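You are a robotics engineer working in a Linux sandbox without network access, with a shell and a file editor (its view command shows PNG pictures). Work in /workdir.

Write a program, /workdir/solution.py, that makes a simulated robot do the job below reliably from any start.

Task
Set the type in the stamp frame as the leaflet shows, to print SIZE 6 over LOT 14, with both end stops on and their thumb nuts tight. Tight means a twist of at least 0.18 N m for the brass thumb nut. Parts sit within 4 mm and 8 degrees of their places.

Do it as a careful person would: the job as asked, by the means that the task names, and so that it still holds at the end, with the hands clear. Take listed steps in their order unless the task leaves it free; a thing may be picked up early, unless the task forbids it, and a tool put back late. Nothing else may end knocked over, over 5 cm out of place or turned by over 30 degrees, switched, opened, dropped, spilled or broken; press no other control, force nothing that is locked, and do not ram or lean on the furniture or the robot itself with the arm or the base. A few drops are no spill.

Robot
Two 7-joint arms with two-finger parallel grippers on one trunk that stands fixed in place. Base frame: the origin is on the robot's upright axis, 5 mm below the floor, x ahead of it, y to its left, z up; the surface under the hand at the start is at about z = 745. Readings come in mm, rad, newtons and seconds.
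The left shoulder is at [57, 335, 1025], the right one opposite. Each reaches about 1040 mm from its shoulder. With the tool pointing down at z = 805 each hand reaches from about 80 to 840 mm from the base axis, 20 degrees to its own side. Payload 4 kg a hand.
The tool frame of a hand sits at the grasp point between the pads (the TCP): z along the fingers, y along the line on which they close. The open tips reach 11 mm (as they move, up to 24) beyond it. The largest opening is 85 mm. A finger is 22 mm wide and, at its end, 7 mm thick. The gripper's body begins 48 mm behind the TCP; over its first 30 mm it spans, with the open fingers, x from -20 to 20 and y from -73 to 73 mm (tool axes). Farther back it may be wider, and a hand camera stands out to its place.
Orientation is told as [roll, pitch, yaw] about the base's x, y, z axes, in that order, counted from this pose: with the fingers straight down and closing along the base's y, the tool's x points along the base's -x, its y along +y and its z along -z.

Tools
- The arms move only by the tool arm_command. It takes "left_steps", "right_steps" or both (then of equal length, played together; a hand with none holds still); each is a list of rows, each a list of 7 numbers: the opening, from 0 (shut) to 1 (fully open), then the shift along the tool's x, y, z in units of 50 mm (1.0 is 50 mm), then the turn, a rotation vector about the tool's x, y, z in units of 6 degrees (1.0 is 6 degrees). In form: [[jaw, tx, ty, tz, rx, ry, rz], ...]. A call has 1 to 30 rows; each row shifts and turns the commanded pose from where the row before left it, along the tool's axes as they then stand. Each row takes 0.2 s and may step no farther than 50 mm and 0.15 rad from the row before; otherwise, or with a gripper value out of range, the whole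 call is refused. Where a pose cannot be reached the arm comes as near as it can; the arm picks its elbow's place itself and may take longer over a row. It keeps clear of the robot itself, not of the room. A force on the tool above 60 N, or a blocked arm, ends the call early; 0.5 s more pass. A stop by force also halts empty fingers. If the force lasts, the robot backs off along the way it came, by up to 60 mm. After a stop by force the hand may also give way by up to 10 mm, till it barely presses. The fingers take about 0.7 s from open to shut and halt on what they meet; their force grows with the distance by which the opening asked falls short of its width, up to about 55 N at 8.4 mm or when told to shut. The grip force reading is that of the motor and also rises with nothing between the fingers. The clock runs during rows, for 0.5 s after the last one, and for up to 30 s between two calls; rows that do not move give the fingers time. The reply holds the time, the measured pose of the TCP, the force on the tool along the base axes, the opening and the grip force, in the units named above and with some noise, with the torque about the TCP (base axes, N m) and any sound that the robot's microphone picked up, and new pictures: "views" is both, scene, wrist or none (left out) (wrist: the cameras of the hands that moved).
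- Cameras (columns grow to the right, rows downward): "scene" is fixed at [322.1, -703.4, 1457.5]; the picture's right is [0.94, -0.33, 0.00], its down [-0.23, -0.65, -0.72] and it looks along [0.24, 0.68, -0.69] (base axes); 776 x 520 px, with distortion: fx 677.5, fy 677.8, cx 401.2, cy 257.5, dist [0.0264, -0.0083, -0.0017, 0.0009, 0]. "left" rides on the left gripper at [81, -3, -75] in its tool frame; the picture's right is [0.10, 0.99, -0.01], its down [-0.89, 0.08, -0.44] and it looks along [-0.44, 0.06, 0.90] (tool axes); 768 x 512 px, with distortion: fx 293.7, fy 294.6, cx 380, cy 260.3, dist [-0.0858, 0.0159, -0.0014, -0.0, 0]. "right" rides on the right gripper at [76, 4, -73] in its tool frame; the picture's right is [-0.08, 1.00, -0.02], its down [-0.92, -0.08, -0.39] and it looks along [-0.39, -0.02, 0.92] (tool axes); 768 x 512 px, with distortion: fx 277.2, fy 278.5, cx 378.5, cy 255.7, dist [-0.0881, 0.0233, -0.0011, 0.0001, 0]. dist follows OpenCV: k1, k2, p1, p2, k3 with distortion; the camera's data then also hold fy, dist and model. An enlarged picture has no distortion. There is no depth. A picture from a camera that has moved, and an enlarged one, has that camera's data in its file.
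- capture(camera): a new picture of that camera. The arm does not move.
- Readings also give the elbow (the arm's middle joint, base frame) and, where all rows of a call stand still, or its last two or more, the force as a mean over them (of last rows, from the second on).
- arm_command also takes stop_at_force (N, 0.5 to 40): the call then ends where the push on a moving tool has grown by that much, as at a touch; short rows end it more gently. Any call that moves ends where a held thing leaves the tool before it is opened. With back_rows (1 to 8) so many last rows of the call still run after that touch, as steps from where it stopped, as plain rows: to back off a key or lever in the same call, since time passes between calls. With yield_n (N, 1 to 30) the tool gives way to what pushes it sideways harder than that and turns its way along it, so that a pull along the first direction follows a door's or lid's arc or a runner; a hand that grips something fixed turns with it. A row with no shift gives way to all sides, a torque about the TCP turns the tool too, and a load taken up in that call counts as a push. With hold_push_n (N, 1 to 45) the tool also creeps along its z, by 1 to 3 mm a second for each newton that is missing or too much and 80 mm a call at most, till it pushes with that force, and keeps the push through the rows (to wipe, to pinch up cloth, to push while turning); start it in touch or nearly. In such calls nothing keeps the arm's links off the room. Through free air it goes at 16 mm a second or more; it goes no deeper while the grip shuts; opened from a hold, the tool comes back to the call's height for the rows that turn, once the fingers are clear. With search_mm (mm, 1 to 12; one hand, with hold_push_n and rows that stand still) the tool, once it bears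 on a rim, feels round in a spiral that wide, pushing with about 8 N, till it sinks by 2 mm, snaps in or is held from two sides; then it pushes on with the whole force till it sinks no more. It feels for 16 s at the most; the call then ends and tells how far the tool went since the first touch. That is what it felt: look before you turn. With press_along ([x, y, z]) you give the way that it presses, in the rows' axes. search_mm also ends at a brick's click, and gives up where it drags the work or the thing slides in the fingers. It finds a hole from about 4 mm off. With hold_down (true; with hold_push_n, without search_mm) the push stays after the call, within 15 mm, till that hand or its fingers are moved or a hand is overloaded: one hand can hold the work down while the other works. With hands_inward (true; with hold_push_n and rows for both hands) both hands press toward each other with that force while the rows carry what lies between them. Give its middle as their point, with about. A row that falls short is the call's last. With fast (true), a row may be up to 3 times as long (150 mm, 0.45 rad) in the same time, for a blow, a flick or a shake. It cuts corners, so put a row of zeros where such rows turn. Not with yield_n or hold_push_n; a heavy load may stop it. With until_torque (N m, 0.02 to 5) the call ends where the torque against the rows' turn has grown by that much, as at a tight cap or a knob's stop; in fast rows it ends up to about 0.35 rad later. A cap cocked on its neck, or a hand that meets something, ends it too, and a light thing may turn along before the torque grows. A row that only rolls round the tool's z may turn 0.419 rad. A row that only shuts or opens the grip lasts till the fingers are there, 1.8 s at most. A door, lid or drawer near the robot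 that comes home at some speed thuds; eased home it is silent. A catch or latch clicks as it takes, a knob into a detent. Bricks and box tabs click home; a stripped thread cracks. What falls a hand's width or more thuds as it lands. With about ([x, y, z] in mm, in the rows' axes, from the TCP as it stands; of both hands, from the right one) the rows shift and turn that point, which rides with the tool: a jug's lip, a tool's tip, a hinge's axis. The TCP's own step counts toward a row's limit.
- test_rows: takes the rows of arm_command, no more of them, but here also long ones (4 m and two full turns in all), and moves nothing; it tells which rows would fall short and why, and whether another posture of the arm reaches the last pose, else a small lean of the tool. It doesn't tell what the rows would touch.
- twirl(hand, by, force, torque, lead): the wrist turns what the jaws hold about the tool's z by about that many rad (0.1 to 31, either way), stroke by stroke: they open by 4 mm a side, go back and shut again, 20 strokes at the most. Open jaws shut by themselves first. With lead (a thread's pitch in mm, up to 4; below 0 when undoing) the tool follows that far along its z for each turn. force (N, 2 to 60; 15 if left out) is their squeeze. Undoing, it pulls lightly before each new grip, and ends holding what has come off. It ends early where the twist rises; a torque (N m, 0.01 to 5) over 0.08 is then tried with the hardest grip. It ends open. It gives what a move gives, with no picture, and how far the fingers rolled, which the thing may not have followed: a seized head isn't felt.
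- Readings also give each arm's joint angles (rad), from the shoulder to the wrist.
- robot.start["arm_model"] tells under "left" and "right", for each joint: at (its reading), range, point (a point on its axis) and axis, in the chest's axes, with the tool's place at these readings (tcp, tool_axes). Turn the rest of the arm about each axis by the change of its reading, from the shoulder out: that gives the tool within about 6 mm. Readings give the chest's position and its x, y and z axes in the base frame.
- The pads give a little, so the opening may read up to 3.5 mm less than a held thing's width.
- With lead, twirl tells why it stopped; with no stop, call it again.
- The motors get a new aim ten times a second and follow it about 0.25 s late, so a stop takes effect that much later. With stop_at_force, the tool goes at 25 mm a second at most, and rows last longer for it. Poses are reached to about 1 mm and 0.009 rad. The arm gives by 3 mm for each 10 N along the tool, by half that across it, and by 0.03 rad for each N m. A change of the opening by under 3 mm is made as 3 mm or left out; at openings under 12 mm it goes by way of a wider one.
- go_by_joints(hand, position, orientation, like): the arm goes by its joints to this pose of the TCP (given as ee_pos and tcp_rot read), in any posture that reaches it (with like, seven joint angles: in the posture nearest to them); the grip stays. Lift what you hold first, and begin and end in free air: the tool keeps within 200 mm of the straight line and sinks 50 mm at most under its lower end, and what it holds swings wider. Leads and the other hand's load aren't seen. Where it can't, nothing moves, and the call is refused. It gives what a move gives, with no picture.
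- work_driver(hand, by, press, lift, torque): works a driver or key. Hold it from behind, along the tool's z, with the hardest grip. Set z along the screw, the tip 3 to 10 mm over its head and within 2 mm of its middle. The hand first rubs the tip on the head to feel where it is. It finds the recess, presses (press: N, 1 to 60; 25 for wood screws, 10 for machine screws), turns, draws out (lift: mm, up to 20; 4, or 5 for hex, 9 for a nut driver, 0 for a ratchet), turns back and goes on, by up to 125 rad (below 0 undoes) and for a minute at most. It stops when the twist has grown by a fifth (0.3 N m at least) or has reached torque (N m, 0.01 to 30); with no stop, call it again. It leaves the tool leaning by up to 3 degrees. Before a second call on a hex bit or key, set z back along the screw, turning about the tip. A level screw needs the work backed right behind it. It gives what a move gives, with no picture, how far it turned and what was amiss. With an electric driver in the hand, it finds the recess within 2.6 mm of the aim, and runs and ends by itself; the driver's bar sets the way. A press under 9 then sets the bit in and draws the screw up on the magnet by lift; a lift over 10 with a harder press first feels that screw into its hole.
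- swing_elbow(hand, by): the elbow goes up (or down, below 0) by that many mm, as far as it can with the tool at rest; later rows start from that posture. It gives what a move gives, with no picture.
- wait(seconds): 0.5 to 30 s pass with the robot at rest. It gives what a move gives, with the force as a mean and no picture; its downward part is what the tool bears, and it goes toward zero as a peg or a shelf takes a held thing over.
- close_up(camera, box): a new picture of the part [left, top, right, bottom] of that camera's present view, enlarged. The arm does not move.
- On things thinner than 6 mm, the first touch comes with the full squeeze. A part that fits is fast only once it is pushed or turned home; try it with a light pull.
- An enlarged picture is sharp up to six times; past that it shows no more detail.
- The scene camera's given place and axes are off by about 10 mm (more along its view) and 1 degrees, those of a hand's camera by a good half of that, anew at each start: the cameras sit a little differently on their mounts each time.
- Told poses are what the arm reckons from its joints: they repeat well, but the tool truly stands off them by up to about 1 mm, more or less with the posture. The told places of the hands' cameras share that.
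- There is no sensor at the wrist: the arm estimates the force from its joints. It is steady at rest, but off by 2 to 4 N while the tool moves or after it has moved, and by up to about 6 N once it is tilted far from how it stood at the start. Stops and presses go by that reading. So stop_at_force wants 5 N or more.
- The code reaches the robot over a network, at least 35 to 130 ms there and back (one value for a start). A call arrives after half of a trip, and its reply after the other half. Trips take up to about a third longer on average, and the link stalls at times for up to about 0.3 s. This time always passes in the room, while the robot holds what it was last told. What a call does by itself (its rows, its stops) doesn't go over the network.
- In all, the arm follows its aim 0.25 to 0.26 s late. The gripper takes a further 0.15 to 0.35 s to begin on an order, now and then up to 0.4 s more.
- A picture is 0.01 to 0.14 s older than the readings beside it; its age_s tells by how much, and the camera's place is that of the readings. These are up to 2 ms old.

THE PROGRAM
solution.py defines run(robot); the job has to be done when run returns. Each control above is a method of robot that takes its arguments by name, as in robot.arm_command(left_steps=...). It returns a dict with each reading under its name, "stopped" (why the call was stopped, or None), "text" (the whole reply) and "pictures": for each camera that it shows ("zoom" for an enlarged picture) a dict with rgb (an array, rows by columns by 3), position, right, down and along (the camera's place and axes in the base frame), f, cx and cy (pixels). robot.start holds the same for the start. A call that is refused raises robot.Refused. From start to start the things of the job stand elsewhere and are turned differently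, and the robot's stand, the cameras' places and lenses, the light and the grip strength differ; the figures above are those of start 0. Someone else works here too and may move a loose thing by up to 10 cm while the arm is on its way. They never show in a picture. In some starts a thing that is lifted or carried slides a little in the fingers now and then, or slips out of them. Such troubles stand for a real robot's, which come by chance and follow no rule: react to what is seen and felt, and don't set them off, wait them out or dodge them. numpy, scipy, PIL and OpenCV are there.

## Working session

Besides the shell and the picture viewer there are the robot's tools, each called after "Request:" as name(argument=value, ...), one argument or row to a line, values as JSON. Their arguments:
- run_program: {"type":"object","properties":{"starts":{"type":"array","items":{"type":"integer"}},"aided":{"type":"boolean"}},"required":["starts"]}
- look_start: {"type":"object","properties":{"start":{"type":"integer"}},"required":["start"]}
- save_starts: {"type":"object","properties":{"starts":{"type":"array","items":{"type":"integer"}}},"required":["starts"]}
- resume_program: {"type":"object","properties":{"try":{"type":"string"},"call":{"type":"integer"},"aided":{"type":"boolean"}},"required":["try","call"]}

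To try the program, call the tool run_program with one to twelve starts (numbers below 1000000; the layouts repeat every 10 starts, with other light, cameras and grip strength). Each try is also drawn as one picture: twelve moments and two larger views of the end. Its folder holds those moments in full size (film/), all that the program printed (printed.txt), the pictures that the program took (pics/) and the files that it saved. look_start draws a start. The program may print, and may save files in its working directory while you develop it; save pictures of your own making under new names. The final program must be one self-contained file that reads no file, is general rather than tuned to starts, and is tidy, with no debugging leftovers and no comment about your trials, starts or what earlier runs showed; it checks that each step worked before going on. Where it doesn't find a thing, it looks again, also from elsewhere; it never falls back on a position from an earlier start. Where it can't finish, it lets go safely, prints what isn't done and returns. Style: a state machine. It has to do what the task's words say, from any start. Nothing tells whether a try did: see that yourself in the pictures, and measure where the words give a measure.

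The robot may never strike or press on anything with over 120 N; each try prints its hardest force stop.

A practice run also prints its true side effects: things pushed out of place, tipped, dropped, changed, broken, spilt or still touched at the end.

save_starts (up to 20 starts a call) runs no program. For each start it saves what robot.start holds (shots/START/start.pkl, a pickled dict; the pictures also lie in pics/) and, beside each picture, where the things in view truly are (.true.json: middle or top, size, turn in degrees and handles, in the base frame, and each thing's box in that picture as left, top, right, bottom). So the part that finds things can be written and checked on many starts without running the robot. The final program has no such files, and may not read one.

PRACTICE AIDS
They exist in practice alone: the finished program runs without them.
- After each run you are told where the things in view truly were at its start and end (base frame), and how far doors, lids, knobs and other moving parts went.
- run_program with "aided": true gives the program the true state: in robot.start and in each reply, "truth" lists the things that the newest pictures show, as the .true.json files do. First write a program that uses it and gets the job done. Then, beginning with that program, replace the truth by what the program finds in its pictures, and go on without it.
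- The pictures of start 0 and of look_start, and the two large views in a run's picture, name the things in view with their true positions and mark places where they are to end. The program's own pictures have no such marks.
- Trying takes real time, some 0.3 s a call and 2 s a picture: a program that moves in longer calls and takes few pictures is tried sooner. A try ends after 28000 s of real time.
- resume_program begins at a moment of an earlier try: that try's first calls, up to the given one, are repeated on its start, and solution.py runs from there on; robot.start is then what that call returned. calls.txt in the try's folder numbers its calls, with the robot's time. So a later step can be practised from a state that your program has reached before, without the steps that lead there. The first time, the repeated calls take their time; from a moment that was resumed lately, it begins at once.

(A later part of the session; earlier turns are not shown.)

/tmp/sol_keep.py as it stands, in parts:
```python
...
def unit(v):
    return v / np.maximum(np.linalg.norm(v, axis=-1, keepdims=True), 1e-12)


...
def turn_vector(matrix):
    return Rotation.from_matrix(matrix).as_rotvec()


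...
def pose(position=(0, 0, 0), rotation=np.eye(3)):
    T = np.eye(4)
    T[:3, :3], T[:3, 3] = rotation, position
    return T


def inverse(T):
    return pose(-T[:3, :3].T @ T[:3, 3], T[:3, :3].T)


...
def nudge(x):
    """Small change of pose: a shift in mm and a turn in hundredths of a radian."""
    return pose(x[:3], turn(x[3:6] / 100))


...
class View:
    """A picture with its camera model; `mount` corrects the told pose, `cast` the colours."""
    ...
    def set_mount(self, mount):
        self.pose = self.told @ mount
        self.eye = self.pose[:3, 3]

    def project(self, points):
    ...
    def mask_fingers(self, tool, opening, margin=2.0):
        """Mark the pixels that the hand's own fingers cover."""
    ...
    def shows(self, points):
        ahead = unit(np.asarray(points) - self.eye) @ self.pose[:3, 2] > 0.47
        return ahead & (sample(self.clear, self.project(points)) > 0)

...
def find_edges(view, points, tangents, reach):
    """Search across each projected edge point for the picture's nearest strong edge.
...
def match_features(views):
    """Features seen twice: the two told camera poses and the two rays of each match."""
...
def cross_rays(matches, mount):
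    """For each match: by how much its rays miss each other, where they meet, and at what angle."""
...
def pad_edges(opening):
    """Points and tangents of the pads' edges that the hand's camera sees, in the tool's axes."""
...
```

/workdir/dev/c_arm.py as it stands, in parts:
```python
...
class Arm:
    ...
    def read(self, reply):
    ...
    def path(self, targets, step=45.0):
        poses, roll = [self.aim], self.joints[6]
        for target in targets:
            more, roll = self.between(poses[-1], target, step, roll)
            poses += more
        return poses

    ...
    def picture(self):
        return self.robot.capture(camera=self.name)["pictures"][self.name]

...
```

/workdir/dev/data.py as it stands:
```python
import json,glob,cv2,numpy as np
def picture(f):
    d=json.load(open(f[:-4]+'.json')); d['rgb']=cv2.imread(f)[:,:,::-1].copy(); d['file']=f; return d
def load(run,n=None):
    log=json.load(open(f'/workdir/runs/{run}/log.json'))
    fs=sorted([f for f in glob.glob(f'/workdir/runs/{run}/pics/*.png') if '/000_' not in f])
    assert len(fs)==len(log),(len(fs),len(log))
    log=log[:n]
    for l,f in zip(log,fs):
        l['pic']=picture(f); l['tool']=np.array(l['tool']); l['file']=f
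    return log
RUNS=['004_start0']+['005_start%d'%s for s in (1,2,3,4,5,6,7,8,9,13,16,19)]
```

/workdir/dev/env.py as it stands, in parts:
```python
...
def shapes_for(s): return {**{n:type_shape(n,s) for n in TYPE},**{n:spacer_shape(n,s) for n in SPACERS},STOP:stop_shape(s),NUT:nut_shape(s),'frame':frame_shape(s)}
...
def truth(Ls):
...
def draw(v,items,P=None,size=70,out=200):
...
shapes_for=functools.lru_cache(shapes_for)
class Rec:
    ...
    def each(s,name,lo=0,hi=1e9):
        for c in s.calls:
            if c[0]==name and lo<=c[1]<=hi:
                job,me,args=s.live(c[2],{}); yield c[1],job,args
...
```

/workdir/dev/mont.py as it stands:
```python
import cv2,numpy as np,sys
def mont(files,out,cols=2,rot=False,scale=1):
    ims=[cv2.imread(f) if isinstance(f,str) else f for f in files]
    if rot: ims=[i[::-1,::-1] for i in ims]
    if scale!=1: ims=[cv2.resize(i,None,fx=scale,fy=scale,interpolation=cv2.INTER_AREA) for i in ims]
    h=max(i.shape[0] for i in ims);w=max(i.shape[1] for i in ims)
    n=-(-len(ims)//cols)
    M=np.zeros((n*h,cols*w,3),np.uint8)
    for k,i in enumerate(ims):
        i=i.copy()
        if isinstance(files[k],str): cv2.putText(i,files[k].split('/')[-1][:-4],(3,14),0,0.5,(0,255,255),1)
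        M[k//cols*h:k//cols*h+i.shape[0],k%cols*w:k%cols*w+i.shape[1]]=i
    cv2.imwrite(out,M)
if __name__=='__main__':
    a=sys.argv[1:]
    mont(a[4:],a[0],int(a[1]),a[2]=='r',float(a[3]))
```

```bash
cd /workdir && cat dev/pics.py dev/env.py; grep -E "^ *[0-9]+ #[0-9]+ frame" runs/020_start3?/log.txt | cut -c1-200; ls runs/020_start36/pics | head -20
```

```text
# usage: pics.py run t0 t1 out cols scale [x0 y0 x1 y1]
import sys,glob,cv2,os; sys.path.insert(0,'/workdir/dev')
from mont import mont
run,t0,t1,out,cols,sc=sys.argv[1:7]; box=[int(v) for v in sys.argv[7:]]
run=glob.glob('/workdir/runs/'+run)[0]
fs=sorted([f for f in glob.glob(run+'/pics/*.png') if '/000_' not in f],key=lambda f:int(os.path.basename(f).split('_')[0]))
cs=[l.split() for l in open(run+'/calls.txt') if 'capture' in l or 'close_up' in l]
print(len(fs),len(cs))
ims=[]
for (n,t,*_),f in zip(cs[-len(fs):],fs):
    if float(t0)<=float(t)<=float(t1):
            im=cv2.imread(f)
            if box and 'zoom' not in f: im=im[box[1]:box[3],box[0]:box[2]]
            elif box: im=cv2.resize(im,(box[2]-box[0],box[3]-box[1]))
            im=cv2.resize(im,None,fx=float(sc),fy=float(sc),interpolation=cv2.INTER_AREA if float(sc)<1 else cv2.INTER_CUBIC)
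            cv2.putText(im,f'{os.path.basename(f)[:-4]} {t}',(3,14),0,0.5,(0,255,255),1); ims.append(im)
mont(ims,'/workdir/v/'+out+'.png',int(cols)); print(len(ims))
import sys,time,pickle,os; sys.path.insert(0,'/workdir/dev')
from data import *; from mont import mont
for f in sorted(glob.glob('/workdir/dev/[a-m]_*.py')): exec(compile(open(f).read(),f,'exec'))
np.set_printoptions(suppress=True, linewidth=250, precision=2, legacy="1.25")
def LOG(*a,**k): pass
cal=pickle.load(open('/workdir/dev/cal1.pkl','rb'))
SC=[1.023,1.053,1.067,0.979,1.071,0.937,1.027,0.94,0.993,0.993]
NAME={'letter %s block'%c.lower():c for c in 'SIZELOT'}; NAME.update({'figure six block':'6','figure one block':'1','figure four block':'4','wide spacer':'wide spacer','narrow spacer':'narrow spacer','end stop':STOP,'brass thumb nut':NUT,'stamp frame':'frame'})
def shapes_for(s): return {**{n:type_shape(n,s) for n in TYPE},**{n:spacer_shape(n,s) for n in SPACERS},STOP:stop_shape(s),NUT:nut_shape(s),'frame':frame_shape(s)}
def loadv(run,n=None):
    L=load(run,n)
    casts={}
    for h in ('left','right'):
        ls=[l for l in L if l['hand']==h][:7]
        if not ls: continue
        f=View({**ls[0]['pic'],'rgb':np.mean([l['pic']['rgb'] for l in ls],0)},nudge(cal[run,h]))
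        grey = apply(ls[0]['tool'],[(11, side * (ls[0]['width'] / 2 + 4.2), z) for side in (1, -1) for z in range(-20, 0)])
        c=np.median(sample(f.tone,f.project(grey)),0); casts[h]=c-c[1]
    for l in L:
        l['v']=View(l['pic'],nudge(cal[run,l['hand']]),casts[l['hand']]); l['v'].mask_fingers(l['tool'],l['width']); l['v'].hand=l['hand']
    return L
def truth(Ls):
    out=[]
    for l in Ls:
        for t in l['truth']:
            if t['name'] in NAME and not any(n==NAME[t['name']] and np.linalg.norm(np.subtract(t['centre'],u['centre']))<10 for n,_,u in out):
                T=pose(t['centre'],turn(Z*np.radians(t['yaw'])))
                if 'block' in t['name']: T[2,3]-=1.15
                if 'frame' in t['name']: T[2,3]=(t['foot_top_z'][0]+t['centre'][2]-t['size'][0]*24.5/176+t['foot_top_z'][1]-t['size'][0]*49/176)/3
                out.append((NAME[t['name']],T,t))
    return out
def draw(v,items,P=None,size=70,out=200):
    K=out/(size*v.focal[0]/((P-v.eye)@v.pose[:3,2])) if P is not None else 1
    if P is None: im=v.rgb[:,:,::-1].copy(); o=np.zeros(2)
    else:
        o=v.project(P)-out/2/K
        im=cv2.warpAffine(v.rgb[:,:,::-1].copy(),np.array([[K,0,-K*o[0]],[0,K,-K*o[1]]]),(out,out),flags=cv2.INTER_CUBIC)
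    for sh,T,*c in items:
        p=apply(T,sh.seen_from(apply(inverse(T),v.eye))[0]); p=p[v.shows(p)]
        for u in (v.project(p)-o)*K: cv2.circle(im,tuple((u*8).round().astype(int).tolist()),6,c[0] if c else (255,0,255),-1,cv2.LINE_AA,3)
    return im
shapes_for=functools.lru_cache(shapes_for)
class Rec:
    def __init__(s,run):
        s.run=run=glob.glob('/workdir/runs/'+run)[0]
        s.fs=sorted([f for f in glob.glob(run+'/pics/*.png') if '/000_' not in f],key=lambda f:int(os.path.basename(f).split('_')[0]))
        s.big,s.calls,s.truth={},[],{}
        f=open(run+'/rec.pkl','rb')
        while True:
            try: r=pickle.load(f)
            except EOFError: break
            if r[0]=='big': s.big[r[1]]=r[2]
            elif r[0]=='truth': s.truth[r[1]]=r[2]
            else: s.calls.append(r)
    def live(s,o,seen):
        if isinstance(o,list): return [s.live(v,seen) for v in o]
        if not isinstance(o,tuple): return o
        if o[0]=='@view':
            n,mount,cast,tool,w,hand=o[1]; v=View(picture(s.fs[n]),mount,cast); v.mask_fingers(tool,w); v.n,v.tool,v.w,v.hand=n,tool,w,hand; return v
        if o[0]=='@shape': return shapes_for(o[2])[o[1]]
        if o[0]=='@big': return s.big[o[1]]
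        if o[0]=='@ref': return seen[o[1]]
        x=seen[o[2]]=object.__new__(globals()[o[1]])
        for k,v in o[3].items(): x.__dict__[k]=s.live(v,seen)
        return x
    def each(s,name,lo=0,hi=1e9):
        for c in s.calls:
            if c[0]==name and lo<=c[1]<=hi:
                job,me,args=s.live(c[2],{}); yield c[1],job,args
def verbose():
    global LOG
    def LOG(*a,**k): print(*a)
runs/020_start30/log.txt:  66 #14 frame [557.2968511   11.82637611 744.71392945] 0.5829090158899456 1.0211445081113835
runs/020_start31/log.txt:  62 #14 frame [543.34280804 -19.37525372 744.3318621 ] 0.6295429758547599 1.0535911573872723
runs/020_start32/log.txt:  48 #14 frame [519.48722224  59.07628587 731.94902779] 0.5697578923610401 1.0723703235151374
runs/020_start33/log.txt:  73 #14 frame [592.53581582  95.24733321 742.54909768] 0.6313364416544397 0.9828723401727025
runs/020_start34/log.txt:  62 #14 frame [507.14707005  44.7520796  732.25311149] 0.5767732930302659 1.0735500390929236
runs/020_start35/log.txt:  43 #14 frame [518.27175594  15.93453006 736.78569454] 0.6385594580873195 0.9391213223222018
runs/020_start36/log.txt:  49 #14 frame [539.92170079  71.44846907 733.1662525 ] 0.4627766686111001 1.0397061093598743
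runs/020_start37/log.txt:  42 #14 frame [550.4686701   62.98338146 737.47704877] 0.6380674282894904 0.9385905055209431
runs/020_start37/log.txt: 725 #153 frame [520.52063315  90.72539675 748.22443199] 0.40690026418725006 0.9385905055209431
runs/020_start37/log.txt: 792 #173 frame [520.65687447  90.74789967 747.98319403] 0.40217683037623225 0.9385905055209431
runs/020_start37/log.txt: 855 #193 frame [520.54139644  90.92722666 748.30549063] 0.4034538019376988 0.9385905055209431
runs/020_start37/log.txt: 916 #213 frame [520.47729931  90.924746   748.41802824] 0.3987337350837819 0.9385905055209431
runs/020_start38/log.txt:  70 #14 frame [578.28432709 136.72741979 737.43413182] 0.507999001586917 0.9979771930136121
runs/020_start39/log.txt:  70 #14 frame [479.38230379  56.32680249 729.23151188] 0.602520990471995 0.994378144029264
000_left.json
000_left.png
000_right.json
000_right.png
000_scene.json
000_scene.png
003_left.json
003_left.png
006_left.json
006_left.png
008_left.json
008_left.png
010_left.json
010_left.png
013_left.json
013_left.png
015_left.json
015_left.png
018_left.json
018_left.png
```

```bash
cd /workdir && cat > /tmp/t36.py <<'E'
exec(open('dev/env.py').read())
R=Rec('020_start36')
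n,job,args=next(R.each('find_parts'))
views=args[0]
for a in job.arms: print(a.name,a.mount[:3,3],turn_vector(a.mount[:3,:3])*100,a.cast)
S=shapes_for(1.027)
tr=truth([{'truth':R.truth[i]} for i in range(14)])
ims=[draw(v,[(S[n],T) for n,T,_ in tr]) for v in views]
mont([ims[i] for i in (0,1,2,4,8,9)],'v/a.png',2)
E
python /tmp/t36.py
```

```text
left [ 3.48 -0.23 -3.9 ] [-0.92  0.4   0.69] [-0.08  0.   -0.03]
right [-1.15 -1.23  6.4 ] [-0.71 -0.6  -0.48] [-0.01  0.    0.03]
```

View /workdir/v/a.png

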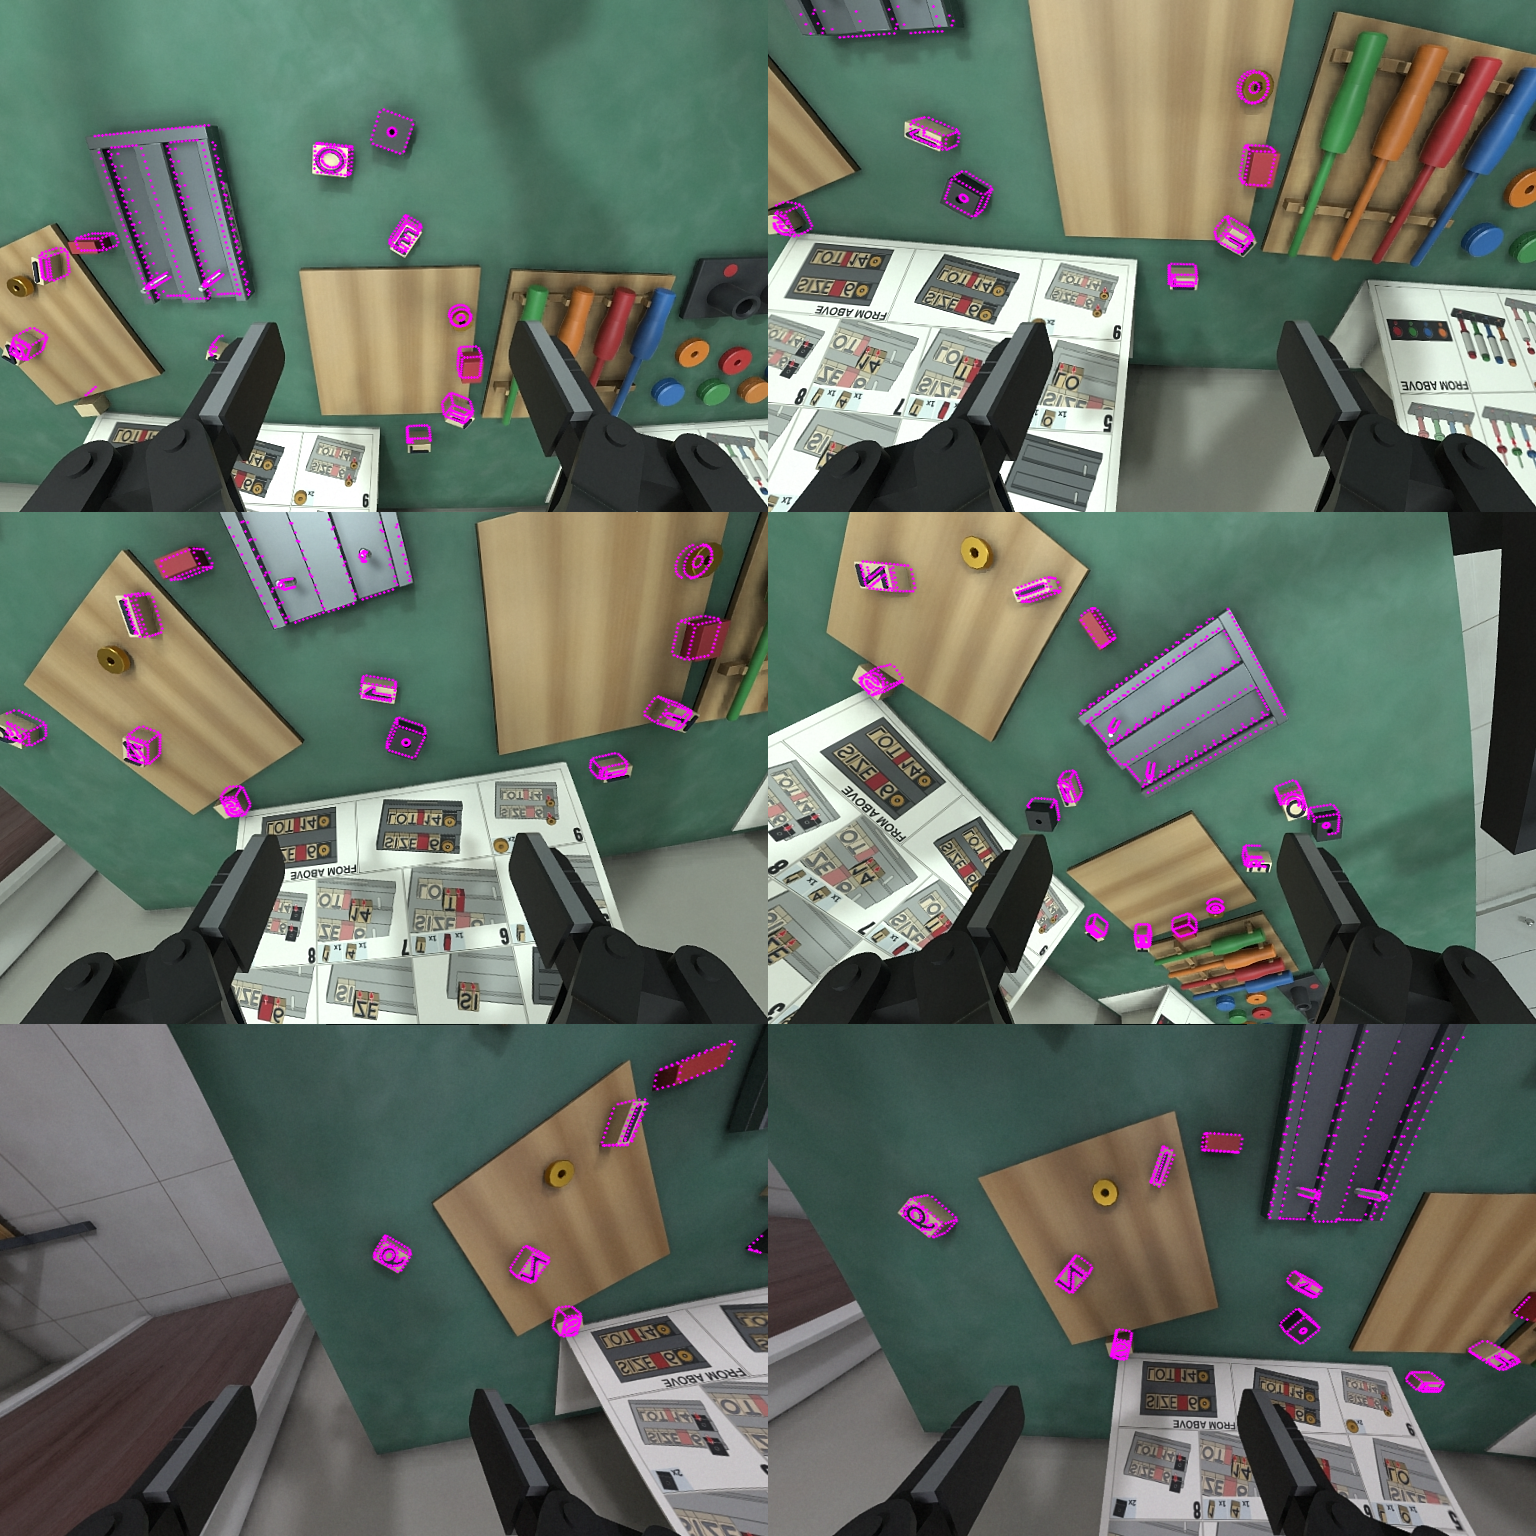

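```bash
cd /workdir && cat > /tmp/t36.py <<'E'
exec(open('dev/env.py').read())
R=Rec('020_start36')
n,job,args=next(R.each('find_parts'))
views=args[0]
tr=truth([{'truth':R.truth[i]} for i in range(14)])
for n,T,t in tr:
    if n in 'SL': print(t)
P=np.array([842,-97,746.])
ims=[draw(v,[],P,110,300) for v in views if v.shows(P[None])[0]]
mont(ims,'v/a.png',4)
print({t['name'] for i in range(14) for t in R.truth[i]})
E
python /tmp/t36.py; cat dev/t_cal2.py; ls shots | head -30; for s in 6 16; do grep -o '"name": "letter s block"[^}]*' -r runs/005_start$s/pics/000_*.true.json 2>/dev/null | head -1; done
```

```text
{'name': 'letter s block', 'centre': [842.0, -97.0, 746.0], 'size': [21.0, 33.0, 25.0], 'yaw': 88.0, 'tilt': 90, 'foot_top_z': [736.0, 756.0]}
{'name': 'letter l block', 'centre': [830.0, 380.0, 748.0], 'size': [17.0, 33.0, 25.0], 'yaw': 10.0, 'tilt': 0, 'foot_top_z': [736.0, 760.0]}
{'end stop', 'figure six block', 'letter e block', 'figure one block', 'letter i block', 'letter l block', 'letter t block', 'narrow spacer', 'figure four block', 'brass thumb nut', 'letter z block', 'letter o block', 'wide spacer', 'stamp frame', 'letter s block'}
exec(open('dev/t_cal.py').read().split("if __name__")[0])
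def pad_edges(w,c):
    h,t=w/2,tip(w)+c[0]
    lines=[((-5,h+c[1],t),(5,h+c[1],t)),((-11+c[2],h+c[1],t-33),(-11+c[2],h+c[1],t-7)),((11-c[2],h+1+c[3],t-33),(11-c[2],h+1+c[3],t-7)),((11-c[2],h+7+c[4],t-33),(11-c[2],h+7+c[4],t-16))]
    P=np.concatenate([np.linspace(a,b,8) for a,b in lines]); T=np.repeat([unit(np.subtract(b,a)) for a,b in lines],8,0)
    return np.r_[P,P*[1,-1,1]],np.r_[T,T]
cal=pickle.load(open('dev/cal0.pkl','rb'))
D=[]
for (run,h),x in cal.items():
    S=[l for l in load(run) if l['hand']==h and l['tag']=='survey']; M=matches(S)
    r,P,s=meet(M,x); ok=(abs(r)<2)&(s>100)&(s<700)&(P[:,2]>690); M=[m[ok] for m in M]
    v=View(dict(S[0]['pic'],rgb=np.mean([l['pic']['rgb'] for l in S],0)))
    Ts=np.array([inverse(l['tool'])@View(l['pic']).told for l in S])
    v.told=pose(Ts[:,:3,3].mean(0),Rotation.from_matrix(Ts[:,:3,:3]).mean().as_matrix())
    D.append([run,h,x.copy(),M,v,S[0]['width'],x.copy()])
c=np.zeros(5)
for it,reach in enumerate((2,1.5,1,1,1)):
    H=np.zeros((5,5));g=np.zeros(5)
    for d in D:
        run,h,x,M,v,w,x0=d
        v.set_mount(nudge(x)); P,T=pad_edges(w,c); f,n,st=find_edges(v,P,T,reach)
        k=np.sqrt(100/len(M[0]))
        def res(x,c=c):
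            v.set_mount(nudge(x)); r=meet(M,x)[0]
            return np.r_[k*r/np.sqrt(1+(r/0.7)**2),2*st*((v.project(pad_edges(w,c)[0])-f)*n).sum(1)]
        x=optimize.least_squares(res,x,loss='cauchy',f_scale=reach/2).x; d[2]=x
        r=res(x); J=optimize.approx_fprime(np.r_[x,c],lambda z:res(z[:6],z[6:]),1e-4); W=1/(1+(r/(reach/2))**2)
        A=J.T@(J*W[:,None]); b=J.T@(r*W)
        H+=A[6:,6:]-A[6:,:6]@np.linalg.solve(A[:6,:6],A[:6,6:]); g+=b[6:]-A[6:,:6]@np.linalg.solve(A[:6,:6],b[:6])
        if it==4: print(run,h,np.round(x-x0,2),np.round(r[-64:].reshape(8,8).mean(1)/2,2))
    c=c-np.linalg.solve(H+np.eye(5)*1,g+c); print(np.round(c,2))
pickle.dump({(d[0],d[1]):d[2] for d in D},open('dev/cal1.pkl','wb'))
for d in D[:4]: print(np.round(d[2],2))
0
1
10
11
12
13
14
15
16
17
18
19
2
3
4
5
6
7
8
9
```

View /workdir/v/a.png

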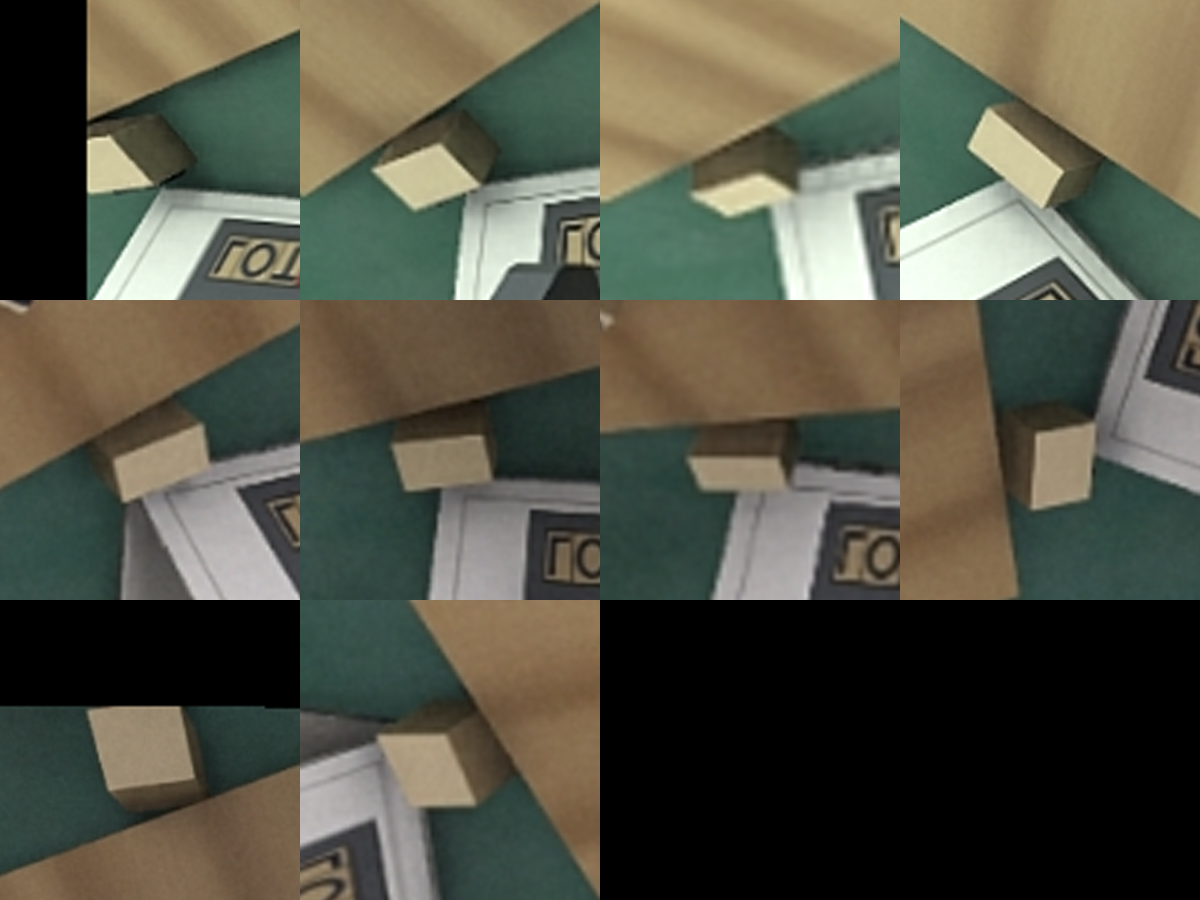

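```bash
cd /workdir && python - <<'E'
import glob,json
for s in range(20):
    seen={}
    for f in glob.glob(f'shots/{s}/pics/*.true.json'):
        d=json.load(open(f)); d=d if isinstance(d,list) else d.get('things',d)
        for t in d:
            if t.get('tilt',0)>3 and any(k in t['name'] for k in ('block','spacer','stop','thumb')): seen[t['name']]=(t.get('centre'),t['tilt'])
            if s%10==6 and t['name']=='letter s block': seen['S']=(t.get('centre'),t['tilt'])
    print(s,seen)
E
sh dev/short.sh 015_start6 | head -8 | cut -c1-200
cat > /tmp/t36.py <<'E'
exec(open('dev/env.py').read())
R=Rec('020_start36')
n,job,args=next(R.each('find_parts'))
V=args[0][:7]
pics=[picture(R.fs[v.n]) for v in V]; tools=[v.tool for v in V]
views=[View(p) for p in pics]
for v,t in zip(views,tools): v.mask_fingers(t,85,margin=10.0)
for v,t,p in zip(views,tools,pics): print((inverse(t)@v.told)[:3,3],p.get('age_s'))
M=match_features(views)
misses,points,_=cross_rays(M,np.eye(4))
print(len(misses),np.histogram(misses,[-100,-30,-20,-10,-5,-2,0,2,5,10,20,30,100])[0])
likely=(abs(misses)<30)&(abs(points-(650,0,880))<(500,800,200)).all(1); M=[c[likely] for c in M]; print(likely.sum())
for tols in ((4,1.5,0.5),(10,6,4,1.5,0.5)):
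  x=np.zeros(6)
  for tol in tols:
    x=optimize.least_squares(lambda x:cross_rays(M,nudge(x))[0],x,loss='cauchy',f_scale=tol).x
    m=cross_rays(M,nudge(x))[0]; print(tol,x,(abs(m)<0.5).sum(),(abs(m)<2).sum())
rng=np.random.default_rng(0)
for k in range(12):
  x=rng.normal(0,1,6)*[5,5,5,1.5,1.5,1.5]
  for tol in (2,1,0.5): x=optimize.least_squares(lambda x:cross_rays(M,nudge(x))[0],x,loss='cauchy',f_scale=tol).x
  m=cross_rays(M,nudge(x))[0]; print(x,(abs(m)<0.5).sum(),(abs(m)<2).sum())
E
python /tmp/t36.py
```

```text
0 {}
1 {'letter t block': ([582.0, 155.0, 762.0], 18)}
2 {}
3 {}
4 {'brass thumb nut': ([708.0, 346.0, 741.0], 17)}
5 {'letter o block': ([565.0, -254.0, 754.0], 19)}
6 {'letter s block': ([843.0, -98.0, 746.0], 90), 'S': ([843.0, -98.0, 746.0], 90)}
7 {}
8 {}
9 {'wide spacer': ([815.0, 340.0, 746.0], 27)}
10 {}
11 {'letter t block': ([582.0, 155.0, 762.0], 18)}
12 {}
13 {}
14 {'brass thumb nut': ([709.0, 346.0, 741.0], 17)}
15 {'letter o block': ([565.0, -254.0, 754.0], 19)}
16 {'letter s block': ([847.0, -95.0, 746.0], 90), 'S': ([847.0, -95.0, 746.0], 90)}
17 {}
18 {'wide spacer': ([523.0, 320.0, 752.0], 23)}
19 {'wide spacer': ([816.0, 339.0, 746.0], 25)}

0 #0 SURVEY None pool [L,1.0,[831,381,748],1.0,I,0.99,[617,-87,756],1.0,6,0.97
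126 #14 S R STAGE 14.9 32.97 
154 #18 SEARCH S pool [4,1.01,[510,-196,747],1.0,narr,0.89,[585,-35,748],1.0,S
186 #23 S R STAGE 5.7 32.97 
216 #28 S R T 0.9 32.97  DROP2 12
230 #30 SEARCH S pool [S,0.98,[389,-44,747],1.0,S,0.97,[389,-44,747],1.0,S,0.0
252 #35 S R T 1.0 32.97 
[ 78.63  -3.28 -75.44] 0.117
[ 78.74  -2.9  -75.67] 0.091
[ 78.51  -2.89 -75.53] 0.095
[ 78.74  -3.24 -75.51] 0.116
[ 78.83  -2.72 -75.46] 0.103
[ 78.51  -2.61 -75.95] 0.102
[ 78.22  -2.8  -75.97] 0.089
1380 [ 68  13  21  35 122  45 114 116 148  33  28 166]
642
4 [ 2.92 -2.83  1.04 -0.8   0.53  0.54] 263 494
1.5 [ 3.01 -1.92 -0.07 -0.75  0.5   0.6 ] 283 492
0.5 [ 3.04 -0.32 -2.54 -0.74  0.48  0.68] 307 490
10 [ 2.78 -2.76  0.2  -0.92  0.56  0.5 ] 271 490
6 [ 2.9  -2.93  0.9  -0.85  0.54  0.52] 268 495
4 [ 2.92 -2.83  1.04 -0.8   0.53  0.54] 263 494
1.5 [ 3.01 -1.92 -0.07 -0.75  0.5   0.6 ] 283 492
0.5 [ 3.04 -0.32 -2.54 -0.74  0.48  0.68] 307 490
[ 3.04 -0.32 -2.54 -0.74  0.48  0.68] 307 490
[ 3.04 -0.32 -2.54 -0.74  0.48  0.68] 307 490
[ 3.04 -0.32 -2.54 -0.74  0.48  0.68] 307 490
[ 3.04 -0.32 -2.54 -0.74  0.48  0.68] 307 490
[ 3.04 -0.32 -2.54 -0.74  0.48  0.68] 307 490
[ 3.04 -0.32 -2.54 -0.74  0.48  0.68] 307 490
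[ 3.04 -0.32 -2.54 -0.74  0.48  0.68] 307 490
[ 3.04 -0.32 -2.54 -0.74  0.48  0.68] 307 490
[ 3.04 -0.32 -2.54 -0.74  0.48  0.68] 307 490
[ 3.04 -0.32 -2.54 -0.74  0.48  0.68] 307 490
[ 3.04 -0.32 -2.54 -0.74  0.48  0.68] 307 490
[ 3.04 -0.32 -2.54 -0.74  0.48  0.68] 307 490
```

```bash
cd /workdir && cat runs/020_start36/pics/003_left.json; echo; cat runs/020_start36/pics/000_left.json; echo;  python - <<'E'
import glob,json
for s in range(30,40):
    for h in ('left','right'):
        d=json.load(open(f'runs/020_start{s}/pics/000_{h}.json')); print(s,h,{k:d[k] for k in d if k in('f','fy','cx','cy','dist','model','width','height','size')})
E
cat dev/data.py
cat >> /tmp/t36.py <<'E'
E
```

```text
{"position": [434.1, 287.0, 1056.3], "right": [-0.1532, 0.9881, 0.015], "down": [0.9303, 0.1392, 0.3393], "along": [0.3333, 0.0659, -0.9405], "f": 301.8, "cx": 402.9, "cy": 252.8, "fy": 301.8, "dist": [-0.0717, 0.0091, -0.0016, 0.0003, 0], "model": "radial", "age_s": 0.117}
{"position": [394.9, 264.8, 1137.5], "right": [-0.0108, 0.9999, 0.0093], "down": [0.8801, 0.005, 0.4748], "along": [0.4747, 0.0134, -0.8801], "f": 301.8, "cx": 402.9, "cy": 252.8, "fy": 301.8, "dist": [-0.0717, 0.0091, -0.0016, 0.0003, 0], "model": "radial", "age_s": 0.1}
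30 left {'f': 267.7, 'cx': 381.6, 'cy': 271.4, 'fy': 267.6, 'dist': [-0.0878, 0.0391, 0.0009, 0.0001, 0], 'model': 'radial'}
30 right {'f': 373.7, 'cx': 379.1, 'cy': 255.2, 'fy': 374.2, 'dist': [-0.0939, 0.0021, 0.0004, 0.0009, 0], 'model': 'radial'}
31 left {'f': 266.8, 'cx': 383.2, 'cy': 255.0, 'fy': 267.0, 'dist': [-0.0589, 0.0118, -0.0017, -0.0011, 0], 'model': 'radial'}
31 right {'f': 310.0, 'cx': 389.9, 'cy': 246.8, 'fy': 310.4, 'dist': [-0.08, 0.0255, -0.0012, 0.0001, 0], 'model': 'radial'}
32 left {'f': 251.1, 'cx': 380.7, 'cy': 255.6, 'fy': 250.5, 'dist': [-0.0418, 0.01, -0.0014, 0.0006, 0], 'model': 'radial'}
32 right {'f': 322.7, 'cx': 361.9, 'cy': 257.7, 'fy': 323.8, 'dist': [-0.0839, 0.0255, -0.0002, 0.0015, 0], 'model': 'radial'}
33 left {'f': 273.9, 'cx': 363.9, 'cy': 252.7, 'fy': 273.6, 'dist': [-0.0551, 0.009, -0.0006, -0.0004, 0], 'model': 'radial'}
33 right {'f': 387.3, 'cx': 381.2, 'cy': 253.5, 'fy': 386.9, 'dist': [-0.0888, -0.0033, -0.0001, 0.0014, 0], 'model': 'radial'}
34 left {'f': 335.1, 'cx': 384.0, 'cy': 245.8, 'fy': 336.2, 'dist': [-0.031, -0.0075, -0.0008, -0.0001, 0], 'model': 'radial'}
34 right {'f': 274.1, 'cx': 396.5, 'cy': 252.5, 'fy': 274.1, 'dist': [-0.0325, 0.0125, 0.0022, 0.0014, 0], 'model': 'radial'}
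35 left {'f': 301.6, 'cx': 371.8, 'cy': 264.0, 'fy': 301.6, 'dist': [-0.0422, 0.0086, 0.0011, -0.0003, 0], 'model': 'radial'}
35 right {'f': 282.5, 'cx': 371.4, 'cy': 245.1, 'fy': 282.8, 'dist': [-0.0672, 0.0263, -0.0008, -0.0022, 0], 'model': 'radial'}
36 left {'f': 301.8, 'cx': 402.9, 'cy': 252.8, 'fy': 301.8, 'dist': [-0.0717, 0.0091, -0.0016, 0.0003, 0], 'model': 'radial'}
36 right {'f': 264.3, 'cx': 394.3, 'cy': 263.8, 'fy': 264.6, 'dist': [-0.052, 0.0288, 0.0001, -0.0004, 0], 'model': 'radial'}
37 left {'f': 275.6, 'cx': 376.4, 'cy': 264.1, 'fy': 275.0, 'dist': [-0.0861, 0.0306, -0.0007, 0.0, 0], 'model': 'radial'}
37 right {'f': 289.4, 'cx': 391.3, 'cy': 245.2, 'fy': 289.9, 'dist': [-0.0181, 0.0085, 0.0008, 0.0009, 0], 'model': 'radial'}
38 left {'f': 297.2, 'cx': 376.2, 'cy': 260.9, 'fy': 297.6, 'dist': [-0.0314, 0.0023, -0.0003, -0.0001, 0], 'model': 'radial'}
38 right {'f': 269.4, 'cx': 368.7, 'cy': 258.0, 'fy': 268.9, 'dist': [-0.0201, 0.0177, 0.0001, -0.0005, 0], 'model': 'radial'}
39 left {'f': 252.9, 'cx': 394.2, 'cy': 240.6, 'fy': 253.0, 'dist': [-0.0479, 0.0143, 0.0005, 0.0001, 0], 'model': 'radial'}
39 right {'f': 253.9, 'cx': 382.3, 'cy': 254.6, 'fy': 255.1, 'dist': [-0.0514, 0.0236, -0.0018, -0.001, 0], 'model': 'radial'}
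import json,glob,cv2,numpy as np
def picture(f):
    d=json.load(open(f[:-4]+'.json')); d['rgb']=cv2.imread(f)[:,:,::-1].copy(); d['file']=f; return d
def load(run,n=None):
    log=json.load(open(f'/workdir/runs/{run}/log.json'))
    fs=sorted([f for f in glob.glob(f'/workdir/runs/{run}/pics/*.png') if '/000_' not in f])
    assert len(fs)==len(log),(len(fs),len(log))
    log=log[:n]
    for l,f in zip(log,fs):
        l['pic']=picture(f); l['tool']=np.array(l['tool']); l['file']=f
    return log
RUNS=['004_start0']+['005_start%d'%s for s in (1,2,3,4,5,6,7,8,9,13,16,19)]
```

```bash
cd /workdir && cat > /tmp/tcal.py <<'E'
exec(open('dev/env.py').read())
D=[]
for s in range(30,40):
    R=Rec('020_start%d'%s)
    n,job,args=next(R.each('find_parts'))
    for V in (args[0][:7],args[0][7:14]):
        pics=[picture(R.fs[v.n]) for v in V]; tools=[v.tool for v in V]
        views=[View(p) for p in pics]
        for v,t in zip(views,tools): v.mask_fingers(t,85,margin=10.0)
        M=match_features(views)
        D.append((s,V[0].hand,M,[v.told for v in views]))
pickle.dump(D,open('/tmp/M.pkl','wb'))
E
python /tmp/tcal.py; cat > /tmp/tcal2.py <<'E'
exec(open('dev/env.py').read())
D=pickle.load(open('/tmp/M.pkl','rb'))
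def bend(r,k):
    f=r[:,:2]/r[:,2:]; r2=(f**2).sum(1,keepdims=True)
    f=f*(1+k[0]/100+k[1]/100*r2)+k[2:4]/300
    return unit(np.c_[f,np.ones(len(f))])
for s,h,M,told in D:
    misses,points,_=cross_rays(M,np.eye(4))
    likely=(abs(misses)<30)&(abs(points-(650,0,880))<(500,800,200)).all(1); M=[c[likely] for c in M]
    x=np.zeros(6)
    for tol in (4,1.5,0.5): x=optimize.least_squares(lambda x:cross_rays(M,nudge(x))[0],x,loss='cauchy',f_scale=tol).x
    m=cross_rays(M,nudge(x))[0]; print(s,h,x,(abs(m)<0.5).sum(),(abs(m)<2).sum())
    f=lambda x:cross_rays([M[0],M[1],bend(M[2],x[6:]),bend(M[3],x[6:])],nudge(x))[0]
    y=np.r_[x,0,0,0,0]
    for tol in (4,1.5,0.5): y=optimize.least_squares(f,y,loss='cauchy',f_scale=tol).x
    m=f(y); print('      ',y,(abs(m)<0.5).sum(),(abs(m)<2).sum())
E
python /tmp/tcal2.py
```

```text
30 left [-6.22  4.12 -8.53 -0.93  1.2   0.04] 256 469
       [ -5.76   5.05 -10.9   -1.54   1.21   0.06  -0.75   0.02  -0.47  -2.84] 270 473
30 right [ 4.45  0.15 -7.35  1.31 -0.14 -0.5 ] 400 540
       [ 4.37 -0.01 -8.59  1.06 -0.16 -0.49 -0.41 -0.11  0.2  -0.83] 404 539
31 left [ 2.18 -1.5   8.86 -0.15 -0.34 -0.23] 448 620
       [ 2.35 -1.65  8.4  -0.24 -0.32 -0.25 -0.2  -0.03 -0.25 -0.2 ] 454 620
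31 right [ 0.09  0.14 -3.71 -0.82 -0.4   0.1 ] 243 392
       [ 0.75  1.56  0.58 -0.37 -0.38  0.03  1.45  0.23 -0.66  0.53] 263 395
32 left [ 1.09  0.37 -0.23 -0.19 -0.22 -0.33] 576 937
       [ 1.31  0.14 -0.32 -0.01 -0.21 -0.36  0.31 -0.05 -0.3   1.18] 588 938
32 right [ 3.94 -8.65 17.71 -0.66 -0.49  0.72] 412 559
       [  4.92 -10.04  23.68   0.69  -0.76   0.72   1.7    0.51   0.24   5.83] 417 560
33 left [-3.78  2.52  8.93 -0.24 -1.1  -0.1 ] 549 882
       [-4.73  2.43  7.54 -0.44 -1.15 -0.07 -0.48 -0.14  1.22 -0.63] 584 881
33 right [-1.5   0.95  5.95  0.14  0.14  0.55] 303 379
       [-1.46  0.53  7.57  0.58  0.04  0.58  0.46  0.06  0.35  1.66] 298 379
34 left [-0.07  5.36  0.2   1.08  0.35  0.18] 500 698
       [-0.12  5.36  1.33  1.38  0.39  0.16  0.43 -0.1  -0.11  0.82] 505 699
34 right [ 5.93 -4.05 -2.29  0.49  0.71 -0.86] 305 571
       [ 4.66 -3.74  0.25  0.81  0.7  -0.78  0.74  0.23  1.26  0.78] 350 573
35 left [-0.66  6.68  3.41  0.82  0.03  0.53] 480 697
       [-0.27  7.1   3.19  0.66  0.04  0.53 -0.15  0.01 -0.38 -1.02] 477 700
35 right [-1.87  0.62  1.83  0.44  0.07 -0.21] 373 547
       [-1.5   0.47  3.61  0.8   0.08 -0.21  0.56  0.09 -0.34  1.42] 383 547
36 left [ 3.04 -0.32 -2.54 -0.74  0.48  0.68] 307 490
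       [ 1.66 -2.56 -4.55 -1.35  0.44  0.71 -1.3  -0.17  1.44 -1.35] 319 488
36 right [-0.73 -0.13  4.14 -0.71 -0.68 -0.58] 221 396
       [-0.26 -0.42  2.41 -0.89 -0.62 -0.59 -0.5  -0.18 -0.6  -0.36] 233 396
37 left [-5.08  1.74  0.27  0.42  0.16  0.02] 400 569
       [-5.57  1.92  0.46  0.41  0.12  0.04  0.02 -0.02  0.59 -0.26] 408 569
37 right [ 2.22 -4.83 -1.01  0.4  -0.02  0.01] 278 405
       [ 1.19 -4.4  -1.63  0.12 -0.1   0.07 -0.29  0.    1.23 -1.53] 288 407
38 left [-3.59 -0.39  8.3   0.25 -0.97  0.19] 462 708
       [-4.12 -1.35  9.49  0.39 -1.    0.2   0.21  0.07  0.69  1.21] 472 707
38 right [-2.34  2.79  2.47 -0.92 -0.12 -0.72] 247 396
       [-2.13  3.25  2.92 -0.98 -0.06 -0.73  0.21 -0.07 -0.41 -0.64] 251 393
39 left [ 3.38  4.46  3.2   0.62 -0.74 -0.06] 526 781
       [ 3.63  4.4   5.5   1.03 -0.63 -0.05  0.79  0.12 -0.68  1.51] 536 782
39 right [-6.91 -9.79  2.04 -0.31 -0.48  0.15] 261 417
       [-7.91 -9.97  4.97  0.28 -0.54  0.16  1.06  0.27  1.19  2.52] 278 418
```

```bash
cd /workdir && cat > /tmp/tcal3.py <<'E'
exec(open('dev/env.py').read())
runs=[os.path.basename(r) for r in sorted(glob.glob('runs/020*')+glob.glob('runs/019*')+glob.glob('runs/015*')+glob.glob('runs/014*'))]
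out=[]
for run in runs:
    R=Rec(run)
    try: n,job,args=next(R.each('find_parts'))
    except Exception as e: print(run,e); continue
    for V in (args[0][:7],args[0][7:14]):
        pictures=[picture(R.fs[v.n]) for v in V]; tools=[v.tool for v in V]; opening=V[0].w
        views=[View(p) for p in pictures]
        for v,t in zip(views,tools): v.mask_fingers(t,opening,margin=10.0)
        matches=match_features(views)
        fp={**pictures[0], "rgb": np.mean([view.rgb for view in views], 0).astype(np.float32)}
        told = np.array([inverse(tool) @ view.told for view, tool in zip(views, tools)])
        out.append((run,V[0].hand,matches,fp,told,opening,V[0].mount))
pickle.dump(out,open('/tmp/M.pkl','wb'))
E
python /tmp/tcal3.py; cat > /tmp/tcal4.py <<'E'
exec(open('dev/env.py').read())
for run,hand,matches,fp,told,opening,old in pickle.load(open('/tmp/M.pkl','rb')):
    misses, points, _ = cross_rays(matches, np.eye(4))
    likely = (abs(misses) < 30) & (abs(points - (650, 0, 880)) < (500, 800, 200)).all(1)
    matches = [column[likely] for column in matches]
    x = np.zeros(6)
    for tolerance in (4, 1.5, 0.5):
        x = optimize.least_squares(lambda x: cross_rays(matches, nudge(x))[0], x, loss="cauchy", f_scale=tolerance).x
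    misses = cross_rays(matches, nudge(x))[0]
    matches = [column[abs(misses) < 2] for column in matches]
    fingers = View(fp)
    fingers.told = pose(told[:, :3, 3].mean(0), Rotation.from_matrix(told[:, :3, :3]).mean().as_matrix())
    edges, tangents = pad_edges(opening)
    def residuals(x, found, normals, strengths):
        fingers.set_mount(nudge(x))
        misses = cross_rays(matches, nudge(x))[0]
        return np.r_[10 * misses / np.sqrt(len(misses) * (1 + (misses / 0.7) ** 2)),
                     2 * strengths * ((fingers.project(edges) - found) * normals).sum(1)]
    x0=x; zc=fingers.told[2,:3]; o=''
    for d in (-12,-8,-4,0,4,8,12):
        x=x0+np.r_[d*zc,0,0,0]
        for reach in (3, 2, 1.5, 1, 1):
            fingers.set_mount(nudge(x)); E=find_edges(fingers, edges, tangents, reach)
            r = optimize.least_squares(residuals, x, args=E, loss="cauchy", f_scale=reach / 2); x=r.x
        fingers.set_mount(nudge(x)); m=((fingers.project(edges)-E[0])*E[1]).sum(1)
        share=np.mean(E[2]/(1+(m/0.4)**2)); feat=(r.fun[:-64]**2).sum()
        o+=' | %5.1f %.2f %4.1f'%((x[:3]-old[:3,3])@zc,share,feat)
    print(run,hand[0],'%5.1f'%((x0[:3]-old[:3,3])@zc),o)
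E
python /tmp/tcal4.py
```

```text
Traceback (most recent call last):
  File "/tmp/tcal3.py", line 15, in <module>
    out.append((run,V[0].hand,matches,fp,told,opening,V[0].mount))
                                                      ^^^^^^^^^^
AttributeError: 'View' object has no attribute 'mount'
Traceback (most recent call last):
  File "/tmp/tcal4.py", line 2, in <module>
    for run,hand,matches,fp,told,opening,old in pickle.load(open('/tmp/M.pkl','rb')):
        ^^^^^^^^^^^^^^^^^^^^^^^^^^^^^^^^^^^^
ValueError: not enough values to unpack (expected 7, got 4)
```

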